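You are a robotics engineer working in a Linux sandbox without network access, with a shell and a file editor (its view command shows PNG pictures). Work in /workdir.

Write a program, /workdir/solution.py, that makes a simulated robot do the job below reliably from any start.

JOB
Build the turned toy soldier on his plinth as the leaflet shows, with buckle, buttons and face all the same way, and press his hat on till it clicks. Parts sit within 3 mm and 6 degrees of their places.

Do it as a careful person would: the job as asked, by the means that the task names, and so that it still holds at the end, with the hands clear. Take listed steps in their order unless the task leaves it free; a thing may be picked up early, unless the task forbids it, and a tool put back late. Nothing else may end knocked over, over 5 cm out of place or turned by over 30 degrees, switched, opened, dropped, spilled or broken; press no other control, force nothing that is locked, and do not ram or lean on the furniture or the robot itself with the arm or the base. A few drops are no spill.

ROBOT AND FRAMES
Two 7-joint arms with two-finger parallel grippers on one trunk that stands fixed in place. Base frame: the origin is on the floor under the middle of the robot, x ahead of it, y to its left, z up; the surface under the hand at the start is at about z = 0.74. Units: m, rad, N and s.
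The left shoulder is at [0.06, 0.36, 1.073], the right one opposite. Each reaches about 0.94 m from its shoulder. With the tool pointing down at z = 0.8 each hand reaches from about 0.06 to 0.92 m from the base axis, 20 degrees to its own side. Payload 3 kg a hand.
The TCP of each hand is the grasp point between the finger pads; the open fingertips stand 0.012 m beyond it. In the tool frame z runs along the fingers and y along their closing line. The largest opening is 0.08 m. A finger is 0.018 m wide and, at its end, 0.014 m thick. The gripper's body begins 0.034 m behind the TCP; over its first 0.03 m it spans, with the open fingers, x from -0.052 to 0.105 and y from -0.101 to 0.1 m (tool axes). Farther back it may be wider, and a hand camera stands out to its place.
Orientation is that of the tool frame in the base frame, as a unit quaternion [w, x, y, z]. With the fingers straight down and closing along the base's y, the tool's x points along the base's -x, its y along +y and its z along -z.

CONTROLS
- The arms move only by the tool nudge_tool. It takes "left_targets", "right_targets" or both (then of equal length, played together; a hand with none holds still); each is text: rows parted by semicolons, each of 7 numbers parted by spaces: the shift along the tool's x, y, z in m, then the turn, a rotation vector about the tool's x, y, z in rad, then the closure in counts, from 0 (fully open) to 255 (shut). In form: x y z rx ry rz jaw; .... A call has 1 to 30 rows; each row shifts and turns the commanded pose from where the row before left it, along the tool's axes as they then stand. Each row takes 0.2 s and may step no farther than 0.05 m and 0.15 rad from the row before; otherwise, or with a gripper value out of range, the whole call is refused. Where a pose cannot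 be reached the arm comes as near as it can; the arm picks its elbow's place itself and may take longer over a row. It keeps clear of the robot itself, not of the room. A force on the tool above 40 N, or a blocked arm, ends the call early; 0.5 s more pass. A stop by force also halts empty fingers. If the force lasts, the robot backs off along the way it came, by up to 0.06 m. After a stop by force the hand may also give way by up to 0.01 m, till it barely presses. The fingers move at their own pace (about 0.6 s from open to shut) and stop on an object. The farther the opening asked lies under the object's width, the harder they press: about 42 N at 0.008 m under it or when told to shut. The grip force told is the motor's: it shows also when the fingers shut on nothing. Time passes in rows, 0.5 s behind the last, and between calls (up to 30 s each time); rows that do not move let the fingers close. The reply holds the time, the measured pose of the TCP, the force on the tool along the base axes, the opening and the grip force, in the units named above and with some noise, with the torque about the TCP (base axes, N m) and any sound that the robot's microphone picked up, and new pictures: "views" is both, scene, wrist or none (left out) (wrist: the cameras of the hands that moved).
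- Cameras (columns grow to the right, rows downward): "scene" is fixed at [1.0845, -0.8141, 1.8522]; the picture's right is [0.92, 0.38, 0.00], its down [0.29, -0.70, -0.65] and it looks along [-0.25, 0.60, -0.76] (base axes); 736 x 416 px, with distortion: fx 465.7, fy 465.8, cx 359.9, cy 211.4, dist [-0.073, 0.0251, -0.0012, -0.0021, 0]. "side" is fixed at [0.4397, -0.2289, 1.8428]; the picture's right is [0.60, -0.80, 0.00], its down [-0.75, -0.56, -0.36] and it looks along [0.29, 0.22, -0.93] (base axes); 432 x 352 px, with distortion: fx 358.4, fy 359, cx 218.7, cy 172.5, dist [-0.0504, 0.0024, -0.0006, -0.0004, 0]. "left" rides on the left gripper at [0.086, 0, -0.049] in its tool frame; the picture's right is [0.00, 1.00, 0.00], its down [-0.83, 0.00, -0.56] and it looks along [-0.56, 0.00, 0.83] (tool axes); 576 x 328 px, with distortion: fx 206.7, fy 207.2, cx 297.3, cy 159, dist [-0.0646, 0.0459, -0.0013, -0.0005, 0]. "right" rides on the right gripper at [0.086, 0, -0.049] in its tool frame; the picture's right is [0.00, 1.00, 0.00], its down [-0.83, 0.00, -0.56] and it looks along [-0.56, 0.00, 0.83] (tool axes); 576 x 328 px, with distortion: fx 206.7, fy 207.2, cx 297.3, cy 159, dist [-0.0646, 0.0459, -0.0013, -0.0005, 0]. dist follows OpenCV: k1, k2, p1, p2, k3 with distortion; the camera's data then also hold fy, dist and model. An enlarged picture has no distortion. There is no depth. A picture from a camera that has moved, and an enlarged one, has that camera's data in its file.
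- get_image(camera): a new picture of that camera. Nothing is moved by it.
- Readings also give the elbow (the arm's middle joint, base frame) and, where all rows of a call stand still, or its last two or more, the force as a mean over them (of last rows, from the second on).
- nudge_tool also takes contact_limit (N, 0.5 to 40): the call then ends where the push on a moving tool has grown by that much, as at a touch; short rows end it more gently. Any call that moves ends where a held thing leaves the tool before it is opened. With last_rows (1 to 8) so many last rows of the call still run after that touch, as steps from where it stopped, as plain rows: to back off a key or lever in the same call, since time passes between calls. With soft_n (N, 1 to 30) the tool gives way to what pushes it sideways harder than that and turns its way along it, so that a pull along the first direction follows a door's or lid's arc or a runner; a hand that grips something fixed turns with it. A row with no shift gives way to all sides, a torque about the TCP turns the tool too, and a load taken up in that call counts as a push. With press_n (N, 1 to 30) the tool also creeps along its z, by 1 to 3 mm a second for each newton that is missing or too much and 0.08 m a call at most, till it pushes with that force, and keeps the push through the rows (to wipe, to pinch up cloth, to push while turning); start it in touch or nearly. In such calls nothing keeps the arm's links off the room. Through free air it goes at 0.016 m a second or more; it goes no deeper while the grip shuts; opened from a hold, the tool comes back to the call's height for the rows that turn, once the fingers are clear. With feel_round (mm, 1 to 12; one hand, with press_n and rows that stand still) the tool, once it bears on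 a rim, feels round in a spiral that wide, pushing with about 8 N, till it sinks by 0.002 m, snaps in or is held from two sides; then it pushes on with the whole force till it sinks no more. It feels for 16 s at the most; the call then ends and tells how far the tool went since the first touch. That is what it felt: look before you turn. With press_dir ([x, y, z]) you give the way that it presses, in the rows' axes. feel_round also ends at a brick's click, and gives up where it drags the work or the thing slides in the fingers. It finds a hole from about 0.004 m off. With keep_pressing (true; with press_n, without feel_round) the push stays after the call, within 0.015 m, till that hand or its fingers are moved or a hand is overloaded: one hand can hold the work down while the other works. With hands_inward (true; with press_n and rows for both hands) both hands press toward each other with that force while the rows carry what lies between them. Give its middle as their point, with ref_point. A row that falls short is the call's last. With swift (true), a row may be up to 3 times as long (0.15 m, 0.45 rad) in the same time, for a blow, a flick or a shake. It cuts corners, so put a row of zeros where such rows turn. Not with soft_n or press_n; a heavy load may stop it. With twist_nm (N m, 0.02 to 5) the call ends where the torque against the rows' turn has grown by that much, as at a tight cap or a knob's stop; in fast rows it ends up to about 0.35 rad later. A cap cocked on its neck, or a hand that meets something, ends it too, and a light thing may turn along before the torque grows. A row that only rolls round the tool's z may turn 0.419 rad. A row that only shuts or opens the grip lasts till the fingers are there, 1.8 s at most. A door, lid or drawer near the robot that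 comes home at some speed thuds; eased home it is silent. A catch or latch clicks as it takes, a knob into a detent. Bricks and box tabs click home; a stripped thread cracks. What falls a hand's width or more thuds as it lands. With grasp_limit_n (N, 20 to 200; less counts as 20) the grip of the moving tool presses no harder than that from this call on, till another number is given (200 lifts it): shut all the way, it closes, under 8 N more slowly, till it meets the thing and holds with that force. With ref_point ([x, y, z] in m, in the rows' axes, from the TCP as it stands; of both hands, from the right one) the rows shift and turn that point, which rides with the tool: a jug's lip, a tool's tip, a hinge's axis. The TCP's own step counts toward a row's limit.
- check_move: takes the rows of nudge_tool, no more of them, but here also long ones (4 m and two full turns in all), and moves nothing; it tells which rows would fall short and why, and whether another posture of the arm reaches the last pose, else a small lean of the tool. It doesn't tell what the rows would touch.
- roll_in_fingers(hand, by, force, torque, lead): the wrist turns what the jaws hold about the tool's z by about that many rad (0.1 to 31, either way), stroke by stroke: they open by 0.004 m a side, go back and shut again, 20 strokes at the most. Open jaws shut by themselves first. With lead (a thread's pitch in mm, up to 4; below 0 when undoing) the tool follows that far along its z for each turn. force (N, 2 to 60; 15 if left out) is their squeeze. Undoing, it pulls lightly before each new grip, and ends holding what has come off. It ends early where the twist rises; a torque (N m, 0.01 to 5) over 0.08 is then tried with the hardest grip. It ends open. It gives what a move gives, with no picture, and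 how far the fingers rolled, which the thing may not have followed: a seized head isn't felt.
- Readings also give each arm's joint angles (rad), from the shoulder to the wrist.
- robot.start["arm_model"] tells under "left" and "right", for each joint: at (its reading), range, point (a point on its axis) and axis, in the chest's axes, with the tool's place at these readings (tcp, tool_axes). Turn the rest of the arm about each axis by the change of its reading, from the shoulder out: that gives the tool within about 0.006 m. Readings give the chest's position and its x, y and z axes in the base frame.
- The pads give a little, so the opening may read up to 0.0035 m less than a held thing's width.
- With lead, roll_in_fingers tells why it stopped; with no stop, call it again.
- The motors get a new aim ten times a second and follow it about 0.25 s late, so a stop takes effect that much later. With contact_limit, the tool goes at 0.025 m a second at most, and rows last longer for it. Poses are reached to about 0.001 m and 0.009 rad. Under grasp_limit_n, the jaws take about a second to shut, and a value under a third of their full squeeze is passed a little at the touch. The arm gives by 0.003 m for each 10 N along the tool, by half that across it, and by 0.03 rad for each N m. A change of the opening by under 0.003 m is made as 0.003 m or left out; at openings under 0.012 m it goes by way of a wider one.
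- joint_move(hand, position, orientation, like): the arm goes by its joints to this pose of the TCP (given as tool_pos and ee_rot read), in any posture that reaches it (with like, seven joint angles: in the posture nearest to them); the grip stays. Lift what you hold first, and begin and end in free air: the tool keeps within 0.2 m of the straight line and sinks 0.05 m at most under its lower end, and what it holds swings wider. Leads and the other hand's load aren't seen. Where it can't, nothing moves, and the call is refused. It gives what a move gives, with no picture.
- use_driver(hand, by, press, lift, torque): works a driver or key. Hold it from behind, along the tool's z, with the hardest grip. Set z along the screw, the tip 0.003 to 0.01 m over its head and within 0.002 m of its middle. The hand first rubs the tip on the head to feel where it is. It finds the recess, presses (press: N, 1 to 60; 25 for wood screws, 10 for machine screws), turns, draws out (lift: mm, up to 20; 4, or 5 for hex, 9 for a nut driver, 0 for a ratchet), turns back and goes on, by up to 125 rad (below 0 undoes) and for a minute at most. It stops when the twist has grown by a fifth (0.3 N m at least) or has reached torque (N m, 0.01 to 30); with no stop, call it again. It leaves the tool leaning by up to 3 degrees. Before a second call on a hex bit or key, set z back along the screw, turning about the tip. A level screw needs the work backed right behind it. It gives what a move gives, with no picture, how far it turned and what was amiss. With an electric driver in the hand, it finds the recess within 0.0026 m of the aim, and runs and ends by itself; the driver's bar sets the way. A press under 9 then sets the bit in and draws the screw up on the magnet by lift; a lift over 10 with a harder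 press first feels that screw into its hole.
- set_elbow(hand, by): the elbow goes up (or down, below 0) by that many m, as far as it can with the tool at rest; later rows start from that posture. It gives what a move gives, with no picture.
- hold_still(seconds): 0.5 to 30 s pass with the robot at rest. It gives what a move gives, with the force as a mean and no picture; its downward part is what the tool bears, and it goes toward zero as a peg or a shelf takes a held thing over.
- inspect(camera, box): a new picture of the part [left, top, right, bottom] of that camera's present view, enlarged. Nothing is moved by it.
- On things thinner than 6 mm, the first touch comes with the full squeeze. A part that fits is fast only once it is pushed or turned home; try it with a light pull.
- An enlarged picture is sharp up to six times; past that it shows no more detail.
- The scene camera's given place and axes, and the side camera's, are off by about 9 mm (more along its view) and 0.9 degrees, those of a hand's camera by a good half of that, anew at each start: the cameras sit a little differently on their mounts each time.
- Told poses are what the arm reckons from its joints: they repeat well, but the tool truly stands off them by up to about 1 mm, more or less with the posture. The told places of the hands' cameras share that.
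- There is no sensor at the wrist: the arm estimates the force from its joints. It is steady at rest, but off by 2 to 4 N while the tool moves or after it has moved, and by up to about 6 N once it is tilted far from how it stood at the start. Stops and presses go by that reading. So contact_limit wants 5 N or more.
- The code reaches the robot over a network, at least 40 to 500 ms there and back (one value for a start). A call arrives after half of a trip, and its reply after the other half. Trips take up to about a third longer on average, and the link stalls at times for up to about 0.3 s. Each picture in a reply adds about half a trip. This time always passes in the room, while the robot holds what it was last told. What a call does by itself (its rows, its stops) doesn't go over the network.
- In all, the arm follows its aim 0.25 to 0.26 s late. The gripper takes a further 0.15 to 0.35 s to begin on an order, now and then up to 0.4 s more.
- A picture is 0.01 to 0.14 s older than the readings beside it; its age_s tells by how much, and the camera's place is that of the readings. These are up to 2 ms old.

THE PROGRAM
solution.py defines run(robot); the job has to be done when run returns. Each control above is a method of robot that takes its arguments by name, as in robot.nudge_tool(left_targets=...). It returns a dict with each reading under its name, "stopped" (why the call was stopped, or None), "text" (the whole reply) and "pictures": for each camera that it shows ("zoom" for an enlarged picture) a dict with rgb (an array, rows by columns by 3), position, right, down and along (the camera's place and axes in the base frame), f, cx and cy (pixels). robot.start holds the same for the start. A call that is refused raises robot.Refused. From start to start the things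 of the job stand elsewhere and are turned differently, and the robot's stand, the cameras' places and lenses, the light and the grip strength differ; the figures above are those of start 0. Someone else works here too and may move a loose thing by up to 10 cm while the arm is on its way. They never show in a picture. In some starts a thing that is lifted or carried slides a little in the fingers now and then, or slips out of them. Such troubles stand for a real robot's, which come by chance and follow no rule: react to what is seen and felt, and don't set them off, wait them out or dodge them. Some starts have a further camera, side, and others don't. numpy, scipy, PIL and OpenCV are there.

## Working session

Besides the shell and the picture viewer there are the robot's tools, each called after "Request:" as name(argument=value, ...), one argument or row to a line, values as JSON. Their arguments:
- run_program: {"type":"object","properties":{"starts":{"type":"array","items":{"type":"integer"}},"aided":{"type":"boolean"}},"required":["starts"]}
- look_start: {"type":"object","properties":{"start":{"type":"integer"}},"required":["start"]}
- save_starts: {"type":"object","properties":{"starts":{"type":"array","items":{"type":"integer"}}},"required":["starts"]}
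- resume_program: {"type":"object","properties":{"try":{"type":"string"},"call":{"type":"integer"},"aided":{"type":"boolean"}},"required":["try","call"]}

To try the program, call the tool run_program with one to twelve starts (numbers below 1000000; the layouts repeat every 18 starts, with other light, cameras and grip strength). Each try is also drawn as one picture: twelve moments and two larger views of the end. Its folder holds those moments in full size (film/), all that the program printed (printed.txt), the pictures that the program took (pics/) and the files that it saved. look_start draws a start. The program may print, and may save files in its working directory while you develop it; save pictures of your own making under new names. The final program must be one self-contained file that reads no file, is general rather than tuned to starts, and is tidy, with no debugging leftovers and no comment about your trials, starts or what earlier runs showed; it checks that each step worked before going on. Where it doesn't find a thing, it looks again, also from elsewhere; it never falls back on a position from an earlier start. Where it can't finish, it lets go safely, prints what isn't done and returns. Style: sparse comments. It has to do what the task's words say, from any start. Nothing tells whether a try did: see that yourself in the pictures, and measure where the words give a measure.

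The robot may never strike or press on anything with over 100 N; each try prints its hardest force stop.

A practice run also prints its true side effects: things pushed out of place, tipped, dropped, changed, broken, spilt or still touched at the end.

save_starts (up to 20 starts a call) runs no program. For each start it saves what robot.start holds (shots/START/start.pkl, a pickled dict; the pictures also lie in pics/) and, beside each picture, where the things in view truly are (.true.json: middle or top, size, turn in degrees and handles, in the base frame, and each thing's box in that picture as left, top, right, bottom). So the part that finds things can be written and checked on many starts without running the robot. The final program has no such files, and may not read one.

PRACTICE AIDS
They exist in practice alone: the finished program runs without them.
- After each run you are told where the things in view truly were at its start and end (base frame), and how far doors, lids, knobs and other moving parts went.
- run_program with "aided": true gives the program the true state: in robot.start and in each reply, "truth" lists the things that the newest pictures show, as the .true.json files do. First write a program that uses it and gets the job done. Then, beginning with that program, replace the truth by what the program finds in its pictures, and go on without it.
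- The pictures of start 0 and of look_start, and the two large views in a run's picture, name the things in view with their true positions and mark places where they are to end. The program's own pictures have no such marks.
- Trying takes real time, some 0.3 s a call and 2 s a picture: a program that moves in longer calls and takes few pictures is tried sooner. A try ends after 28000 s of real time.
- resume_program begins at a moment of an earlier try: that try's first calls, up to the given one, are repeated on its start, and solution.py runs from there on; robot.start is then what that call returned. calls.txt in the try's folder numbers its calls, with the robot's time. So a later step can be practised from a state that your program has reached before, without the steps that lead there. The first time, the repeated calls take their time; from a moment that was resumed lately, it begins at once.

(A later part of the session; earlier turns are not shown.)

```bash
cd /workdir; ls; wc -l src/*.py dbg.py; cat src/h_job.py
```

```text
F1.pkl
P1.pkl
S1.pkl
__pycache__
ba.py
bak
base.py
dbg.py
dev.py
ed.py
f0.py
f1.py
fs.py
ft.py
ident0.py
ident1.py
k0.py
leg.py
lv.py
mk.sh
mont.py
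mounts.pkl
ortho.py
pd.py
pics
pm.py
pm2.py
pt.py
pt2.py
runs
shapes0.py
shots
show1.py
sm.sh
solution.py
src
start0
t1.py
t10.py
t2.py
t3.py
t4.py
t5.py
t6.py
t7.py
t8.py
t9.py
tab.py
v
   213 src/a_geom.py
   118 src/b_const.py
   234 src/c_vision.py
    48 src/d_kin.py
   130 src/e1_room.py
   216 src/e2_find.py
   304 src/f_hand.py
   298 src/g_plan.py
   507 src/h_job.py
   101 dbg.py
  2169 total
# ---------------------------------------------------------------- the job

def measure(thing, views, doubt, slack=0.2 * MM, axes=np.eye(3), first=2.0):
    """Fits the thing's outline closely; gives its pose and the share of the outline that was found."""
    reaches = np.array([first, 1.2, 0.8, 0.5, 0.4]) * MM
    return fit([thing.shape] * len(views), thing.T, views, doubt, reaches, slack, axes)


def nudged(thing, views, extent, axes=np.eye(3), step=0.001):
    """The thing, shifted to where its outline agrees best with the views."""
    shifts = lattice(extent, step) @ axes.T
    score = likeness(thing.shape, thing.T, views, 0.8 * step, shifts, 120 if thing.kind in KINDS else 400)
    return Thing(thing.kind, shifted(thing.T, shifts[(score - 5 * np.linalg.norm(shifts, axis=1)).argmax()]), shape=thing.shape)


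def measure_held(held, view, usual):
    """Measures a load; where less than the usual share is found, tries how it may have slid or turned in the fingers."""
    axes, pivot = view.tool[:3, :3], view.tool[:3, 3]
    T, share = measure(held, [view], [0.0004, 0.0003, 0.0004, 0.015, 0.012, 0.015], 0.02 * MM, axes, 1.5)
    start, needed = held.T, share + 0.06
    for _ in range(3 if share < 0.9 * usual else 0):
        for turn in TURNS_IN_HAND:
            guess = nudged(Thing(held.kind, turned_about(start, pivot, rot(axes @ turn))), [view], (0.01, 0, 0.01), axes)
            other, more = measure(guess, [view], [0.003, 0.0004, 0.003, 0.03, 0.1, 0.03], 0.02 * MM, axes)
            if more > needed:
                T, share, needed = other, more, more + 0.02
        if T is start or share > min(0.6, 0.9 * usual):
            break
        start = T
    start, needed = T, share + 0.05
    for spin in (4, -4, 9, -9, 14, -14) if KINDS[held.kind].fold and share < 0.85 else ():
        guess = Thing(held.kind, start @ pose(R=rot_z(spin * DEG)))
        other, more = measure(guess, [view], [0.001, 0.0003, 0.001, 0.03, 0.03, 0.06], 0.02 * MM, axes, 1.5)
        if more > needed:
            T, share, needed = other, more, more
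    return T, share


def seat_error(thing, seat):
    """How far the part is from its seat: sideways, in height, and in its turn."""
    off = inv(seat) @ thing.T
    turn = np.arccos(np.clip(abs(off[2, 2]), 0, 1))
    if KINDS[thing.kind].fold:
        turn = min(np.linalg.norm(rotvec((inv(T) @ thing.T)[:3, :3])) for T in spins(thing.kind, seat))
    shift = apply(off, thing.shape.middle) - thing.shape.middle
    return np.hypot(*shift[:2]), shift[2], turn


class Job:
    def __init__(self, robot):
        self.room, self.tried = Room(), []
        self.hands = [Hand(robot, name, self.room) for name in ("left", "right")]
        self.done, self.surveys, self.presses, self.clicked = 0, 0, 0, False

    def use(self, hand):
        for other in self.hands:
            if other is not hand:
                other.park()

    def stack(self):
        return [t for t in self.room.things if t.built]

    def built(self, kind):
        return next(t for t in self.stack() if t.kind == kind)

    def loose(self):
        return [t for t in self.room.things if t.kind in KINDS and not t.built]

    def seat(self, step):
        T = self.built(step.guide).T @ pose(np.array(step.seat) * MM)
        if step.kind == "head":  # the play of the pegs lets the shoulders stand a little askew to the buckle
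            T[:3, :3] = squared(T[:3, :3] + self.built("belt").T[:3, :3])
        return T

    def nearest_hand(self, thing):
        return min(self.hands, key=lambda hand: np.linalg.norm(hand.chain.shoulder - thing.middle))

    def builder(self, hand):
        """This hand if the plinth lies within its easy reach, else the nearer one."""
        plinth = self.built("plinth")
        return hand if np.linalg.norm((hand.chain.shoulder - plinth.middle)[:2]) < 0.78 else self.nearest_hand(plinth)

    # ---- looking over the table

    def prepare(self):
        for hand, other in zip(self.hands, self.hands[::-1]):
            hand.park()
            other.partner = arm_balls(hand.chain, hand.q[None])[0][0]
        for hand in self.hands:
            self.use(hand)
            self.calibrate(hand)
        tiles, wides = self.scan()
        room = self.room
        room.top = find_top(wides)
        room.wall, room.brink = room.top[:, 1].max() - 0.012, room.top[:, 1].min() - 0.1
        room.things = [find_leaflet(wides)] + find_boards(wides)
        self.fit_furniture(tiles)
        self.find_plinth(tiles)
        self.take_stock(tiles)

    def calibrate(self, hand):
        """Finds how the camera sits on the hand, from its view of the fingers."""
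        hand.travel(hand.viewpoint(np.array([0.55, 0.2 * hand.side, 1.05]), 0.0, 0.0, 0.05))
        views, widths = [], []
        for width, sides in ((0.016, (0,)), (WIDEST, SIDES)):
            hand.open_to(width)
            for side in sides:
                views.append(hand.snap(apply(hand.tcp, [0, side * (width / 2 + 0.012), -0.003]), 0.026))
                widths.append(hand.width)
        hand.mount, share = true_mount(views, widths)
        if share < 0.5:
            raise Trouble(f"the {hand.name} camera does not show the fingers well")

    def scan(self):
        """Enlarged and whole pictures of the table, each time from other places."""
        x, z, lean, aside = STATIONS[self.surveys % len(STATIONS)]
        self.surveys += 1
        tiles, wides = [], []
        skip = [t for t in self.room.things if t.kind != "leaflet"]
        for hand in sorted(self.hands, key=lambda h: h.parked):
            self.use(hand)
            hand.open_to(WIDEST)
            for y, columns in ((0.11 + aside, (0,)), (0.33, SIDES)):
                hand.travel(hand.viewpoint(np.array([x, y * hand.side, z]), 0.0, 0.0, lean * DEG))
                if not self.stack():
                    wides.append(hand.picture(skip=self.room.things))
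                    hand.wood = wides[-1].wood = table_tint(wides[-1]) if hand.wood is None else hand.wood
                for column, top in itertools.product(columns, (4, 108)):
                    left = hand.lens["cx"] + 95 * column - 112
                    tiles.append(hand.picture([left, top, left + 224, top + 127], skip))
        return tiles, wides

    def fit_furniture(self, views):
        for thing in self.room.things:
            if thing.kind not in KINDS:
                shapes, doubt = [thing.shape] * len(views), [0.01, 0.01, 0.0003, 0.001, 0.001 if thing.kind in FLAT else 0.02, 0.05]
                shifts = lattice((0.016, 0.016, 0), 0.002) if thing.kind in FLAT else np.zeros((1, 3))
                T = shifted(thing.T, shifts[edge_match(shapes, thing.T, views, shifts, 1.5 * MM, 400).argmax()])
                thing.T = fit(shapes, T, views, doubt, np.array([6, 4, 2.5, 1.5]) * MM, 1 * MM)[0]

    def find_plinth(self, views):
        room, stack = self.room, self.stack()
        for view in views if not stack else ():
            view.blockers += [(t.shape, t.T) for t in room.things if t.kind == "leaflet"]
        if stack and still_there(as_one(stack), views):
            return
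        room.things = [t for t in room.things if not t.built]
        missing = ["plinth"]
        find_parts(views, room, missing)
        found = None if missing else room.things.pop()
        room.things += stack
        if found is None:
            raise Trouble("the plinth is not to be seen")
        place = np.r_[found.T[:2, 3], TABLE]
        if not stack:
            yaw = heading(found.T[:3, 0]) + np.pi * (found.T[0, 1] < 0)
            room.things.append(Thing("plinth", pose(place, rot_z(yaw)), built=True, berth=0.0))
            return
        whole, near = as_one(stack), views_of(place + 0.05 * UP, 0.03, views)
        turns = [pose(place, rot_z(yaw * DEG)) @ pose(-stack[0].T[:3, 3]) for yaw in range(-180, 180, 10)]
        scores = [likeness(whole.shape, T, near, 1.5 * MM, lattice((0.004,) * 3, 0.002), 500).max() + 0.01 * T[0, 0] for T in turns]
        self.shift_stack(turns[np.argmax(scores)])

    def take_stock(self, views):
        """Forgets the parts that are no longer where they were, and looks for all that are missing."""
        wanted = [step.kind for step in STEPS[self.done:]]
        for thing in self.loose():
            if thing.kind in wanted and (thing.T[2, 3] > TABLE + 0.03 or still_there(thing, views)):
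                wanted.remove(thing.kind)
            else:
                self.room.things.remove(thing)
        find_parts(views, self.room, wanted, fallen=self.surveys > 1)
        if self.surveys > 1 and wanted:
            find_parts(views, self.room, wanted, anyhow=True)

    def shift_stack(self, change):
        for thing in self.stack():
            thing.T = change @ thing.T

    def locate_stack(self, views, shown, extent, extra=()):
        """Moves the built parts, as one piece, to where the views have those shown; tells whether they were found."""
        whole = nudged(as_one(self.stack() + list(extra), shown), views, extent)
        change, share = measure(whole, views, [0.003, 0.003, 0.001, 0.002, 0.002, 0.04], 0.1 * MM)
        if share > 0.35:
            self.shift_stack(change)
        return share > 0.35

    # ---- taking a part

    def study(self, hand, thing):
        """Looks closely at a loose part, and at those beside it, from several sides."""
        self.use(hand)
        hand.open_to(WIDEST)
        views = []
        others = {t: [] for t in self.loose() if t is not thing and t.berth > 0.001
                  and np.linalg.norm(t.middle - thing.middle) < t.shape.size + thing.shape.size + 0.025}
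        for front in (False, False, True)[:3 if KINDS[thing.kind].fold == 1 else 2]:
            views.append(hand.look_at(thing, views, front=front))
            found = pin_down(thing, views)
            if found.score < 0.25:
                self.room.things.remove(thing)
                raise Trouble(f"the {thing.kind} is not where it was")
            thing.T, thing.score, thing.berth = found.T, found.score, 0.001
            for other, seen in others.items():
                seen.append(hand.snap(other.middle, other.shape.size + 0.012, [other]))
        for other, seen in others.items():
            found = pin_down(other, seen)
            if found.score > 0.4:
                other.T, other.berth = found.T, 0.001
        for t in (thing, *others):
            sunk = self.room.gap(apply(t.T, t.shape.edges[:, :3]), [u for u in self.room.things if u.kind not in FLAT]).min()
            t.T = shifted(t.T, -sunk * UP * (abs(sunk) < 0.003))

    def grasp(self, thing, plan):
        hand = plan.hand
        self.use(hand)
        self.tried = [thing.T @ plan.take, plan.end @ plan.grip]
        hand.opening = plan.opening
        hand.open_to(plan.opening)
        hand.travel(backed(thing.T @ plan.take, 0.05), plan.postures[0])
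        views = []
        for close in (False, True):
            if close:
                self.close_in(hand, thing.T @ plan.take)
            view = hand.snap(thing.middle, thing.shape.size + 0.006, [thing])
            if len(outline(view, thing.shape, thing.T, 200)[0]) > 30:
                views.append(view)
                T, share = measure(thing, views, [0.001] * 3 + [0.01] * 3, 0.1 * MM)
                if share < 0.4:
                    T, share = measure(nudged(thing, views, (0.004, 0.004, 0)), views, [0.001] * 3 + [0.02] * 3, 0.1 * MM)
                if min(share, measure(Thing(thing.kind, T), [view], [0.0005] * 3 + [0.005] * 3)[1]) < 0.4:
                    raise Trouble(f"the {thing.kind} has moved")
                thing.T = T
        lying = inv(hand.tcp) @ thing.T @ plan.take @ inv(plan.grip)
        hand.open_to(0.0, grasp_limit_n=SQUEEZE)
        if not -0.005 < hand.width - plan.grips.width < 0.003 + (plan.opening - plan.grips.opening):
            raise Trouble(f"the fingers missed the {thing.kind}")
        self.room.things.remove(thing)
        hand.load = Thing(thing.kind, inv(plan.grip) if plan.rough else centred(lying, plan.grip), score=0.0)
        hand.held, hand.opening, hand.snapped = hand.width, plan.grips.opening, False

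    def close_in(self, hand, goal):
        """The last stretch toward a part, with a light touch."""
        hand.move(backed(goal, 0.02), step=0.005, contact_limit=9)
        hand.home_in(backed(goal, 0.02))
        stopped = hand.glide(shifted(backed(goal, 0.006), hand.aim[:3, 3] - hand.tcp[:3, 3]), step=0.003, contact_limit=7)
        if not stopped:
            stopped = hand.glide(shifted(hand.aim, goal[:3, 3] - hand.tcp[:3, 3]), step=0.0012, contact_limit=7)
        if stopped and np.linalg.norm(goal[:3, 3] - hand.tcp[:3, 3]) > 0.003:
            raise Trouble(stopped)
        if stopped:
            hand.move(shifted(hand.aim, 0.0005 * UP))

    def lift(self, hand):
        hand.move(shifted(hand.aim, 0.008 * UP), step=0.002)
        hand.move(shifted(hand.aim, 0.022 * UP), step=0.008)

    def check_hold(self, hand):
        """Measures how the load sits in the fingers, which may have changed."""
        load = hand.load
        view = hand.snap(apply(hand.tcp, load.middle), load.shape.size + 0.006, [load])
        T, share = measure_held(Thing(load.kind, view.tool @ load.T), view, load.score or 1.0)
        if share < 0.35 or hand.width < 0.6 * hand.held:
            raise Trouble(f"the {load.kind} does not sit in the fingers as it should")
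        load.T, load.score = inv(view.tool) @ T, max(share, load.score)

    # ---- setting a part down

    def let_go(self, hand):
        thing = Thing(hand.load.kind, hand.tcp @ hand.load.T, berth=0.001)
        hand.load = None
        hand.open_to(hand.opening)
        self.room.things.append(thing)
        hand.move(backed(hand.aim, 0.012), step=0.003)
        hand.move(backed(hand.aim, 0.038), step=0.01)
        return thing

    def set_down(self, plan):
        hand, end = plan.hand, plan.end @ plan.grip
        hand.travel(shifted(end, 0.03 * UP), plan.postures[1])
        if hand.glide(shifted(end, 0.012 * UP), step=0.004, contact_limit=8) or hand.glide(end, step=0.0015, contact_limit=6):
            hand.move(shifted(hand.aim, 0.0005 * UP))
        self.let_go(hand).berth = 0.004

    def shift(self, thing):
        """Moves a part that cannot be built in as it lies, or else one that is in the way of it."""
        beside = sorted(self.loose(), key=lambda t: np.linalg.norm(t.middle - thing.middle))
        leaflet = next(t for t in self.room.things if t.kind == "leaflet")
        for part in [t for t in beside if np.linalg.norm(t.middle - thing.middle) < 0.12]:
            hand = self.nearest_hand(part)
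            if part is not thing:
                self.study(hand, part)
            plan = plan_shift(hand, part, self.builder(hand))
            if not plan and leaflet.shape.distance(apply(inv(leaflet.T), part.middle)) < 0.1:
                leaflet.berth = 0.002
                plan = plan_shift(hand, part, self.builder(hand))
            if plan:
                self.grasp(part, plan)
                self.lift(hand)
                return self.set_down(plan)
        raise Trouble(f"no way to take the {thing.kind}")

    # ---- building a part in

    def over_seat(self, plan, step, height):
        """The tool's pose that has the load so high over its seat."""
        seat = self.seat(step)
        end = min(spins(step.kind, seat, 360), key=lambda T: np.linalg.norm(T[:3, :3] - plan.end[:3, :3]))
        return shifted(end, height * UP) @ inv(plan.hand.load.T)

    def height(self, plan, step):
        return (plan.hand.tcp - self.over_seat(plan, step, 0.0))[2, 3]

    def lower(self, plan, step, height, stride, force):
        """Lowers the load to that height over its seat; tells whether it met something on the way."""
        hand = plan.hand
        goal = shifted(hand.aim, (height - self.height(plan, step)) * UP)
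        stopped = hand.glide(goal, step=stride, contact_limit=force)
        return bool(stopped)

    def keep_to(self, plan, step):
        """The plan, or a new one if the load has slid in the fingers."""
        hand = plan.hand
        self.check_hold(hand)
        slide = plan.grip @ hand.load.T
        if np.linalg.norm(slide[:3, 3]) > 0.003 or np.linalg.norm(rotvec(slide[:3, :3])) > 4 * DEG:
            plan = plan_onward(hand, partial(seatings, step, self.seat(step)), step.depth * MM + 0.015)
        if plan is None:
            raise Trouble(f"the {step.kind} has slid in the fingers")
        return plan

    def locate_guide(self, hand, step, above):
        """Measures the part that guides the load, from places near the tool's pose above it."""
        mouth, views = self.seat(step)[:3, 3] + step.depth * MM * UP, []
        for tool in side_views(hand, above, mouth):
            hand.move(*[shifted(above, 0.03 * UP)] * len(views), tool)
            views.append(hand.snap(mouth - 0.012 * UP, 0.04, self.stack()))
        if not (self.locate_stack(views, self.stack(), (0.01, 0.01, 0.002))
                and self.locate_stack(views, [self.built(step.guide)], (0, 0, 0))):
            raise Trouble("the plinth is not where it was")

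    def start_on(self, plan, step, aim):
        """Tries to start the load on its pegs or in its hole, aiming by so much along and across the fingers."""
        hand, depth = plan.hand, step.depth * MM
        aside = rot_z(heading(hand.tcp[:3, 1]) - np.pi / 2)[:, :2] @ aim
        hand.home_in(shifted(self.over_seat(plan, step, depth + 0.002), aside), hand.load.T[:3, 3])
        for _ in range(4):
            before = self.height(plan, step)
            self.lower(plan, step, depth - 0.006, 0.001, 6)
            if self.height(plan, step) < depth - 0.004 or self.height(plan, step) > before - 0.0007:
                break
        return self.height(plan, step) < depth - 0.004

    def push_home(self, plan, step):
        """Lowers the load to its seat; tells whether it truly went along."""
        hand, drop = plan.hand, max(plan.end[2, 3] - self.seat(step)[2, 3], 0.0008)
        for _ in range(3):
            if self.height(plan, step) < drop + 0.0008 or not self.lower(plan, step, drop, 0.002, 8):
                break
        self.check_hold(hand)
        _, high, turn = seat_error(Thing(step.kind, hand.tcp @ hand.load.T), self.seat(step))
        return high < step.depth * MM - 0.004 and turn < 15 * DEG

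    def press(self, plan, step):
        hand = plan.hand
        for force in (16, 26, 36):
            if not hand.snapped:
                self.lower(plan, step, -0.013, 0.001, force)
        self.presses, self.clicked = self.presses + 1, self.clicked or hand.snapped
        hand.move(shifted(hand.tcp, 0.0003 * UP), step=0.002)

    def build_in(self, plan, step):
        """Brings the load over its place, measures both, and lowers it in; gives the plan that it kept to."""
        hand, depth = plan.hand, step.depth * MM
        plan = self.keep_to(plan, step)
        for aim in AIMS:
            hand.travel(self.over_seat(plan, step, depth + 0.016), plan.postures[1])
            self.locate_guide(hand, step, self.over_seat(plan, step, depth + 0.016))
            hand.move(*(self.over_seat(plan, step, depth + h) for h in (0.016, 0.008)), step=0.012)
            plan, before = self.keep_to(plan, step), plan
            if plan is before:
                if self.start_on(plan, step, aim) and self.push_home(plan, step):
                    return plan
                hand.move(shifted(hand.aim, max(depth + 0.016 - self.height(plan, step), 0.014) * UP), step=0.004)
                plan = self.keep_to(plan, step)
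        raise Trouble(f"the {step.kind} does not go in")

    def check_seat(self, hand, step, thing):
        """Looks whether the part sits in its place and counts it as built if so; forgets it if it is not there."""
        self.use(hand)
        hand.open_to(WIDEST)
        views, below, located = [], [], False
        for extent in ((0.001, 0.001, 0.006), (0.008, 0.008, step.depth * MM / 2 + 0.004)):
            thing.T = self.seat(step)
            views.append(hand.look_at(thing, views, (45, 58), KINDS[step.kind].fold == 1, self.stack()))
            below.append(hand.snap(thing.T[:3, 3] - 0.02 * UP, 0.06, self.stack() + [thing]))
            located = self.locate_stack(views + below, self.stack(), (0.006, 0.006, 0), [thing])
            seen = [View(v.rgb, v.f, v.centre, v.camera, v.blockers + [(t.shape, t.T) for t in self.stack()], v.wood) for v in views]
            guess = Thing(step.kind, shifted(self.seat(step), (extent[2] - 0.004) * UP))
            thing.T, share = measure(nudged(guess, seen, extent), seen, [extent[0], extent[0], 0.003, 0.02, 0.02, 0.1])
            aside, high, turn = seat_error(thing, self.seat(step))
            pressed = step.kind != "hat" or self.clicked or self.presses > 2
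            if located and pressed and share > 0.4 and aside < 0.0025 and abs(high) < 0.0018 and turn < 4 * DEG:
                spin = heading((inv(self.seat(step)) @ thing.T)[:3, 0]) * (KINDS[step.kind].fold > 0)
                thing.T, thing.built, thing.berth = self.seat(step) @ pose(R=rot_z(spin)), True, 0.0
                self.done += 1
                return
        if not located:
            raise Trouble("the plinth is not where it was")
        if share < 0.45:
            mouth = self.seat(step)[:3, 3] + step.depth * MM * UP
            askew = search(step.kind, mouth, seen, ANY_TILT, mouth[2] - TABLE - np.array([0, 0.006, 0.012, 0.02]))
            thing.T = askew.T
            if askew.score < 0.4:
                self.room.things.remove(thing)

    # ---- the steps

    def do_step(self, step):
        seat = self.seat(step)
        parts = [t for t in self.loose() if t.kind == step.kind]
        if not parts:
            raise Trouble(f"no {step.kind} is to be seen")
        thing = min(parts, key=lambda t: np.linalg.norm(t.middle - seat[:3, 3]))
        hand = self.nearest_hand(thing)
        builder = self.builder(hand)
        aside, high, turn = seat_error(thing, seat)
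        started = aside < 0.003 and high < step.depth * MM - 0.002 and turn < 10 * DEG
        if not started:
            self.study(hand, thing)
        plan = plan_step(hand, thing, step, seat)
        if builder is not hand and (plan is None or plan.cost > 2):
            plan = min(filter(None, (plan, plan_step(builder, thing, step, seat))), key=lambda p: p.cost, default=None)
        if plan is None:
            return self.shift(thing)
        self.grasp(thing, plan)
        hand = plan.hand
        if started:
            held = hand.tcp @ hand.load.T
            plan.end = shifted(min(spins(step.kind, seat, 360), key=lambda T: np.linalg.norm(T - held)), MM * UP)
            hand.move(self.over_seat(plan, step, high + 0.0005), step=0.002)
            self.push_home(plan, step)
        else:
            self.lift(hand)
            plan = self.build_in(plan, step)
        if step.kind == "hat":
            self.press(plan, step)
        self.check_seat(hand, step, self.let_go(hand))

    def free_hands(self):
        for hand in self.hands:
            if not hand.parked:
                hand.withdraw()
            if hand.load:
                    self.check_hold(hand)
                self.set_down(plan_unload(hand, self.builder(hand)))

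    def regain(self):
        """After a mishap: frees the hands and finds out anew where everything is."""
        self.free_hands()
        if not self.stack():
            return self.prepare()
        views, step = self.scan()[0], STEPS[self.done]
        self.fit_furniture(views)
        self.find_plinth(views)
        offered = [t for t in self.loose() if t.kind == step.kind and t.T[2, 3] > TABLE + 0.015
                   and np.linalg.norm((t.middle - self.seat(step)[:3, 3])[:2]) < 0.012]
        self.room.things = [t for t in self.room.things if t not in offered]
        self.take_stock(views)
        if offered or sum(t.kind == step.kind for t in self.loose()) < sum(s.kind == step.kind for s in STEPS[self.done:]):
            self.room.things.append(Thing(step.kind, self.seat(step)))
            self.check_seat(self.nearest_hand(self.built("plinth")), step, self.room.things[-1])

    def build(self):
        unsure, tries = True, 0
        while self.done < len(STEPS) and tries < MOST_TRIES:
            done, self.tried = self.done, []
            try:
                if unsure:
                    self.regain()
                unsure = False
                if self.done == done:
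                    self.do_step(STEPS[done])
            except Exception as trouble:
                print(f"Looking again: {trouble}")
                unsure = True
            tries, self.room.mishaps = (tries + 1, self.room.mishaps + self.tried) if self.done == done else (0, [])

    def leave(self):
        for _ in range(3):
                self.free_hands()
                for hand in self.hands:
                    hand.park()
                return
        print("The hands could not be taken clear.")


def run(robot):
    job = Job(robot)
    job.build()
    job.leave()
    if job.presses and not job.clicked:
        print("The hat did not click.")
    if job.done < len(STEPS):
        print("Not built in:", ", ".join(step.kind for step in STEPS[job.done:]))
```

```bash
cd /workdir; cat src/a_geom.py src/b_const.py
```

```text
import contextlib
import itertools
import re
from dataclasses import dataclass
from functools import cached_property, lru_cache, partial

import cv2
import numpy as np
from scipy.sparse.csgraph import dijkstra
from scipy.spatial.transform import Rotation

MM = 0.001
DEG = np.pi / 180
UP = np.array([0.0, 0.0, 1.0])


# ---------------------------------------------------------------- poses

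def unit(v):
    return v / np.maximum(np.linalg.norm(v, axis=-1, keepdims=True), 1e-12)


def rot(vec):
    return Rotation.from_rotvec(vec).as_matrix()


def rotvec(R):
    return Rotation.from_matrix(R).as_rotvec()


def rot_x(a):
    return rot([a, 0, 0])


def rot_y(a):
    return rot([0, a, 0])


def rot_z(a):
    return rot([0, 0, a])


def squared(M):
    u, _, v = np.linalg.svd(M)
    return u @ v


def pose(p=(0, 0, 0), R=None):
    T = np.eye(4)
    T[:3, 3] = p
    if R is not None:
        T[:3, :3] = R
    return T


def inv(T):
    return pose(-T[:3, :3].T @ T[:3, 3], T[:3, :3].T)


def apply(T, points):
    return np.asarray(points) @ T[:3, :3].T + T[:3, 3]


def shifted(T, by):
    return pose(T[:3, 3] + by, T[:3, :3])


def heading(v):
    return np.arctan2(v[1], v[0])


def wrap(a):
    return (a + np.pi) % (2 * np.pi) - np.pi


def angle_between(a, b):
    return np.arccos(np.clip(unit(a) @ unit(b), -1, 1))


def swing(a, b):
    """The shortest turn that takes direction a to direction b."""
    axis = np.cross(a, b)
    if np.linalg.norm(axis) < 1e-9:
        axis = np.cross(a, [0.6, 0.8, 0.1])
    return rot(unit(axis) * angle_between(a, b))


# ---------------------------------------------------------------- shapes

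WOOD, MAT, RED, BLUE, GOLD, WHITE, BLACK, SKIN, DOWEL, BROWN, STEEL = range(11)


class Solid:
    """A profile of (radius, height, paint) in mm, swept round a point, a line or a rectangle."""

    def __init__(self, profile, at=(0, 0, 0), core=(0, 0), sides=48, turn=None):
        profile = np.array(profile, float)
        self.r, self.z = profile[:, 0] * MM, profile[:, 1] * MM
        self.paint = profile[:, 2].astype(int)
        self.core = np.array(core) * MM
        self.frame = pose(np.array(at) * MM, turn)
        self.sides = sides

    def distance(self, points):
        p = (points - self.frame[:3, 3]) @ self.frame[:3, :3]
        dx, dy, z = abs(p[..., 0]) - self.core[0], abs(p[..., 1]) - self.core[1], p[..., 2]
        out = np.hypot(np.maximum(dx, 0), np.maximum(dy, 0)) + np.minimum(np.maximum(dx, dy), 0)
        out -= np.interp(z, self.z, self.r)
        up = np.maximum(self.z[0] - z, z - self.z[-1])
        return np.hypot(np.maximum(out, 0), np.maximum(up, 0)) + np.minimum(np.maximum(out, up), 0)

    def mesh(self):
        """Edges (ends, the normals of the faces beside them, crispness) and spots on the faces."""
        a = (np.arange(self.sides) + 0.5) * 2 * np.pi / self.sides
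        round_ = np.c_[np.cos(a), np.sin(a)] * (1 + np.pi ** 2 / 3 / self.sides ** 2)
        outline = self.r[:, None, None] * round_ + np.sign(round_) * self.core
        v = np.dstack([outline, np.repeat(self.z[:, None], self.sides, 1)])
        w = np.roll(v, -1, 1)
        walls = unit(np.cross(w[1:] - v[:-1], v[1:] - w[:-1]))
        cap = np.tile(UP, (1, self.sides, 1))
        faces = np.concatenate([-cap, walls, cap])
        paint = np.r_[self.paint[0], self.paint]
        rings = (v, w, faces[:-1], faces[1:], np.repeat((paint[:-1] != paint[1:])[:, None], self.sides, 1))
        seams = (v[:-1], v[1:], np.roll(walls, 1, 1), walls, np.zeros(walls.shape[:2], bool))
        p, q, n, m = (np.concatenate([x, y]).reshape(-1, 3) for x, y in zip(rings[:4], seams[:4]))
        painted = np.concatenate([rings[4], seams[4]]).ravel()
        crisp = np.where(painted, 1.0, 0.5 * ((n * m).sum(1) < 0.82))

        spots = []
        for k in range(len(self.z) - 1):
            rows = max(1, int(np.hypot(self.z[k + 1] - self.z[k], self.r[k + 1] - self.r[k]) / 0.004))
            for s in (np.arange(rows) + 0.5) / rows:
                for t in (0.5,) if self.sides > 4 and not self.core.any() else np.linspace(0.05, 0.95, 9):
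                    mix = [v[j] * (1 - t) + w[j] * t for j in (k, k + 1)]
                    area = np.linalg.norm(np.cross(w[k + 1] - v[k], v[k + 1] - w[k]), axis=1) / 2 / rows
                    area = area if self.sides > 4 and not self.core.any() else area / 9
                    spots.append(np.c_[mix[0] * (1 - s) + mix[1] * s, walls[k], area, 0 * area + self.paint[k]])
        half = self.core + self.r.max()
        step = max(0.002, np.sqrt(half[0] * half[1]) / 7)
        grid = np.array([(x, y, 0) for x in np.arange(step / 2 - half[0], half[0], step)
                         for y in np.arange(step / 2 - half[1], half[1], step)]).reshape(-1, 3)
        for k, way in ((0, -1), (-1, 1)):
            gap = np.linalg.norm(np.maximum(abs(grid[:, :2]) - self.core, 0), axis=1)
            g = grid[gap <= self.r[k]] + self.z[k] * UP
            spots.append(np.c_[g, np.tile([0, 0, way, step ** 2, self.paint[k]], (len(g), 1))])
        spots = np.concatenate(spots)
        R = self.frame[:3, :3].T
        spots[:, :3], spots[:, 3:6] = apply(self.frame, spots[:, :3]), spots[:, 3:6] @ R
        return np.c_[apply(self.frame, p), apply(self.frame, q), n @ R, m @ R, crisp], spots


def box(low, high, paint):
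    low, high = np.array(low, float), np.array(high, float)
    mid = (low + high) / 2
    return Solid([(0.01, low[2], paint), (0.01, high[2], paint)], (*mid[:2], 0), (high - mid)[:2], sides=4)


def ball(at, r, paint):
    a = np.linspace(0.1, np.pi - 0.1, 9)
    return Solid([(r * np.sin(t), -r * np.cos(t), paint) for t in a], at, sides=16)


def peg(x, y, r, z0, z1, chamfer=1.0):
    return Solid([(r, z0, DOWEL), (r, z1 - chamfer, DOWEL), (r - chamfer, z1, DOWEL)], (x, y, 0), sides=24)


def turned(paint, *profile, **options):
    """A solid from (radius, height) pairs; a third entry changes the paint from there on."""
    rows = []
    for r, z, *new in profile:
        paint = new[0] if new else paint
        rows.append((r, z, paint))
    return Solid(rows, **options)


def hole(x, y, z, r):
    return [((x, y, z), (0, 0, 1), r, None), ((x, y, 0), (0, 0, -1), r, None)]


def daub(x, y, z, r, paint):
    return (x, y, z), unit(np.array([x, y, 0.0])), r, paint


class Shape:
    """Solids, and round marks on them as (middle, normal, radius, paint), in mm."""

    def __init__(self, solids, marks=()):
        self.solids = solids
        edges, spots = map(list, zip(*(s.mesh() for s in solids)))
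        spots = np.concatenate(spots)
        spots = spots[self.distance(spots[:, :3] + spots[:, 3:6] * 0.3 * MM) > 0]
        a = np.linspace(0, 2 * np.pi, 25)
        for middle, normal, r, paint in marks:
            ring = (middle + r * np.c_[np.cos(a), np.sin(a), 0 * a] @ swing(UP, np.array(normal)).T) * MM
            edges.append(np.c_[ring[:-1], ring[1:], np.tile([*normal, *normal, 1], (24, 1))])
            spots = spots[np.linalg.norm(spots[:, :3] / MM - middle, axis=1) > r + 0.5]
            if paint is not None:
                spots = np.r_[spots, [np.r_[np.array(middle) * MM, normal, np.pi * (r * MM) ** 2, paint]]]
        self.edges, self.spots = np.concatenate(edges), spots
        ends = self.edges[:, :3]
        self.middle = (ends.min(0) + ends.max(0)) / 2
        self.size = np.linalg.norm(ends - self.middle, axis=1).max()
        self.height = ends[:, 2].max()

    @cached_property
    def corners(self):
        """Points a few millimetres apart along the sharp edges."""
        sharp = self.edges[self.edges[:, 12] > 0]
        points = np.concatenate([np.linspace(e[:3], e[3:6], int(np.linalg.norm(e[3:6] - e[:3]) / 0.005) + 1) for e in sharp])
        return points[np.unique(np.round(points / 0.004), axis=0, return_index=True)[1]]

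    def distance(self, points):
        return np.min([s.distance(points) for s in self.solids], axis=0)
# ---------------------------------------------------------------- the toy and its surroundings

# A part's frame has its origin in the middle of its underside; the soldier faces along -y.
SIDES = (1, -1)
BRAIDS = ((24.9, 7.9), (25.75, 17.5), (26.3, 27.3))
SHAPES = {
    "plinth": Shape([turned(BROWN, (54.8, 0), (54.9, 8.3), (52.6, 10.2), (50.5, 15.3), (45.7, 21.3))]
                    + [peg(13.5 * s, 0, 4, 21.3, 93.8) for s in SIDES]),
    "boot": Shape([turned(BLACK, (11.3, 0), (12.1, 0.6), (12.1, 6.1), (10.4, 10.4), (11, 21.7, GOLD), (12.2, 22),
                          (12.2, 25.5), (11.5, 26.1, BLACK), (11.49, 26.11))], hole(0, 0, 26.1, 5.4)),
    "leg": Shape([turned(WHITE, (9.75, 0), (10.42, 0.6), (11.25, 10.2), (11.42, 17), (11.25, 23.8), (10.42, 33.4),
                         (9.75, 34))],
                 hole(0, 0, 34, 5.4)),
    "skirt": Shape([turned(GOLD, (27.9, 0), (27.95, 2.6, RED), (28, 7.8), (24.05, 17.7))]
                   + [peg(0, 12 * s, 3, 17.7, 38.7) for s in SIDES], hole(13.5, 0, 17.7, 4.4) + hole(-13.5, 0, 17.7, 4.4)),
    "belt": Shape([turned(BLACK, (23.5, 0), (24.35, 0.7), (24.45, 8.2), (23.65, 9)), box((-7, -25.7, 0.7), (7, -23.4, 8.3), GOLD)],
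                  hole(0, 12, 9, 3.4) + hole(0, -12, 9, 3.4)),
    "chest": Shape([turned(RED, (23.4, 0), (24.5, 7.9), (25.7, 20), (26.1, 31.7), (25.6, 37.3), (22.7, 41.6))]
                   + [peg(12 * s, 0, 3, 41.6, 50.2) for s in SIDES]
                   + [turned(GOLD, (2.95, r - 1.5), (2.95, r + 0.2), (2, r + 1.6), (1, r + 2.1), at=(0, 0, z), sides=16,
                             turn=rot_z(22 * s * DEG) @ rot_x(np.pi / 2)) for s in SIDES for r, z in BRAIDS]
                   + [turned(WHITE, (1.4, -8), (1.4, 8), at=(0, 0.85 - r, z), sides=16, turn=rot_y(np.pi / 2))
                      for r, z in BRAIDS]),
    "yoke": Shape([turned(BLUE, (13.9, 0), (14, 9), core=(34.7, 0)), peg(0, 0, 4, 9, 23, 1.2)],
                  [mark for s in SIDES for mark in hole(12 * s, 0, 9, 3.35) + hole(36.5 * s, 0, 9, 6.8)]),
    "arm": Shape([turned(WHITE, (6.35, 10.3), (6.35, 15.9, RED), (6.35, 59.7), sides=32),
                  turned(GOLD, (10.45, 59.7), (10.45, 68.1), (7.2, 72.2), sides=32), ball((0, 0, 5.8), 5.85, SKIN)]),
    "head": Shape([turned(GOLD, (16.9, 0), (17, 3.4, SKIN), (19, 6.9), (19.6, 18), (18.85, 33.4)), peg(0, 0, 4, 33.4, 49.4, 1.2),
                   turned(SKIN, (2.8, 18.5), (2.3, 22.3), (1.2, 23.6), at=(0, 0, 20.5), sides=16, turn=rot_x(np.pi / 2))],
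                  [mark for s in SIDES for mark in (daub(6.4 * s, -18.5, 24.3, 2.7, WHITE), daub(6.4 * s, -18.6, 24.3, 1.6, BLACK),
                                                    daub(11 * s, -16.4, 18, 3, RED))]),
    "brim": Shape([turned(BLACK, (25.15, 0), (25.9, 0.8), (25.9, 3.9), (24.9, 4.9))], hole(0, 0, 4.9, 5.4)),
    "hat": Shape([turned(GOLD, (19.1, 0), (19.1, 5.6), (18.7, 5.95, BLUE), (21.2, 32.6), (20.4, 33.4))], hole(0, 0, 33.4, 4.2)),
    "plume": Shape([turned(WHITE, (5.5, 14.5), (7.85, 20.6), (7.9, 28), (5.9, 34.3), (3.2, 37.2), (1.8, 38.5), sides=24),
                    turned(GOLD, (5.8, 11.4), (5.8, 14.5), sides=24), turned(DOWEL, (2.1, 0), (3, 0.6), (3, 11.4), sides=16)]),
    "body board": Shape([box((-129.7, -124.7, 0), (129.7, 124.7, 8.5), WOOD), box((-126, -121, 8.5), (126, 121, 9), MAT)]),
    "head board": Shape([box((-139.7, -134.7, 0), (139.7, 134.7, 8.5), WOOD), box((-136, -131, 8.5), (136, 131, 9), MAT),
                         box((79, -10, 9), (111, 110, 37), DOWEL), box((81, -89, 9), (109, -61, 21), DOWEL),
                         turned(DOWEL, (14.2, 9), (14.2, 16), at=(-75, -85, 0), sides=24)]),
    "leaflet": Shape([turned(WHITE, (0.01, -3), (0.01, 0), at=(84, 0, 124), core=(150, 212), sides=4, turn=rot_y(-56 * DEG))]),
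}


@dataclass
class Kind:
    paint: int
    fold: int  # in how many turns about its axis it looks the same; 0 for all
    bands: list  # from and to which height the fingers may take it, and its width there; the first is for building
    steady: float = 0  # the tilt from which it surely falls back upright; all tilts are in degrees
    tilts: tuple = (0,)  # as it is laid out
    fallen: tuple = ()


KINDS = {
    "plinth": Kind(BROWN, 2, []),
    "boot": Kind(BLACK, 0, [(19, 25.5, 24.4)], 30, (0, 90), (180,)),
    "leg": Kind(WHITE, 0, [(10, 24, 22.8)], 20, (0, 90)),
    "skirt": Kind(RED, 2, [(0.3, 7.8, 56)], 50, fallen=(114, 135)),
    "belt": Kind(BLACK, 1, [(0.7, 8.2, 48.9)], 60, fallen=(90,)),
    "chest": Kind(RED, 1, [(22, 37, 52.2)], 30, fallen=(86, 156)),
    "yoke": Kind(BLUE, 2, [(12.5, 21.8, 8)], 50, fallen=(90, 129)),
    "arm": Kind(RED, 0, [(59.7, 68.1, 20.9), (38, 50, 12.7), (26, 38, 12.7), (14, 26, 12.7), (4, 8, 11.7)],
                0, (85,), (180,)),
    "head": Kind(SKIN, 1, [(11, 28, 39.2)], 30, fallen=(89, 135)),
    "brim": Kind(BLACK, 0, [(0.8, 3.9, 51.8)], 60),
    "hat": Kind(BLUE, 0, [(26, 32.6, 42.4)], 30, fallen=(87, 180)),
    "plume": Kind(WHITE, 0, [(20.6, 28, 15.8)], 0, (0, 85)),
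}
LOOKALIKES = (("plinth",), ("skirt", "chest"), ("yoke", "hat"), ("brim", "belt"), ("head",), ("arm",), ("boot",),
              ("leg", "plume"))


@dataclass
class Step:
    """A part, the part whose pegs or hole guide it, its seat on that part, and the way in to the seat (mm)."""
    kind: str
    guide: str
    seat: tuple
    depth: float


STEPS = ([Step("boot", "plinth", (13.5 * s, 0, 21.3), 72.5) for s in SIDES]
         + [Step("leg", "plinth", (13.5 * s, 0, 47.4), 46.4) for s in SIDES]
         + [Step("skirt", "plinth", (0, 0, 81.4), 12.4), Step("belt", "skirt", (0, 0, 17.7), 21),
            Step("chest", "skirt", (0, 0, 27.1), 11.6), Step("yoke", "chest", (0, 0, 41.8), 8.4)]
         + [Step("arm", "yoke", (36.5 * s, 0, -50.7), 59.7) for s in SIDES]
         + [Step("head", "yoke", (0, 0, 9.6), 13.4), Step("brim", "head", (0, 0, 33.7), 15.7),
            Step("hat", "head", (0, 0, 39.3), 10.1), Step("plume", "hat", (0, 0, 22), 11.4)])

TABLE = 0.74
TABLE_FRONT = 0.5
WIDEST = 0.08
CLEARANCE = 0.0012
ELBOW_STRAIGHTEST = 0.45
DOWN = np.diag([-1.0, 1.0, -1.0])
CAMERA_PITCH = 0.598
MOUNT = pose((0.0859, 0, -0.049), rot_y(-CAMERA_PITCH) @ rot_z(np.pi / 2))
SQUEEZE = 35
MOST_TRIES = 10
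ANY_TILT = range(0, 181, 20)
TURNS_IN_HAND = np.array([(0, 0, 0)] + [s * np.array(turn) for s in SIDES for turn in (
    (0, 6, 0), (0, 13, 0), (0, 22, 0), (5, 0, 0), (12, 0, 0), (0, 0, 5), (0, 0, 12))]) * DEG
AIMS = np.array([(0, 0), (0, 0), (1.2, 0), (-1.2, 0), (0, 1.2), (0, -1.2)]) * MM
STATIONS = ((0.58, 1.13, 27, 0.0), (0.66, 1.16, 17, 0.05), (0.52, 1.14, 34, -0.04))
RACK = Shape(SHAPES["head board"].solids[2:4])
FLAT = ("body board", "head board")

# The straight edges of a finger that its camera sees, from the pad's face, in mm.
FINGER_EDGES = np.array([(8.63, 14.42, 7, 8.77, 14.44, -4.5), (8.72, 9.52, 7.5, 8.92, 9.45, -4.5),
                         (7.77, 13, 10.32, 7.28, 1, 10.44), (-8.43, 7, -6.08, -6.97, 1.3, -6.67),
                         (7.5, 8.08, -6.21, -7, 8.09, -6.23), (9.06, 16.08, -6.96, 10.42, 24.22, -21.09),
                         (10.4, 25.39, -23.44, 10.46, 25.38, -29.94)]) * MM

# For each paint, beside the table's wood: coolness, pinkness and log brightness, then their spreads.
PAINTS = np.array([(0, 0, 0, 0.04, 0.025, 0.4), (0.51, 0.03, -0.3, 0.04, 0.025, 0.35), (-0.65, 1.05, -0.5, 0.3, 0.25, 0.5),
                   (1.15, 0.28, -0.55, 0.3, 0.1, 0.5), (-0.55, -0.5, -0.15, 0.3, 0.22, 0.5), (0.42, 0.09, 0.35, 0.08, 0.035, 0.4),
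                   (0.5, 0.14, -0.8, 0.06, 0.04, 0.55), (0.08, 0.1, 0.2, 0.09, 0.035, 0.45), (-0.04, 0, -0.2, 0.12, 0.06, 0.5),
                   (-0.02, 0.15, -0.6, 0.13, 0.04, 0.35)], np.float32)
```

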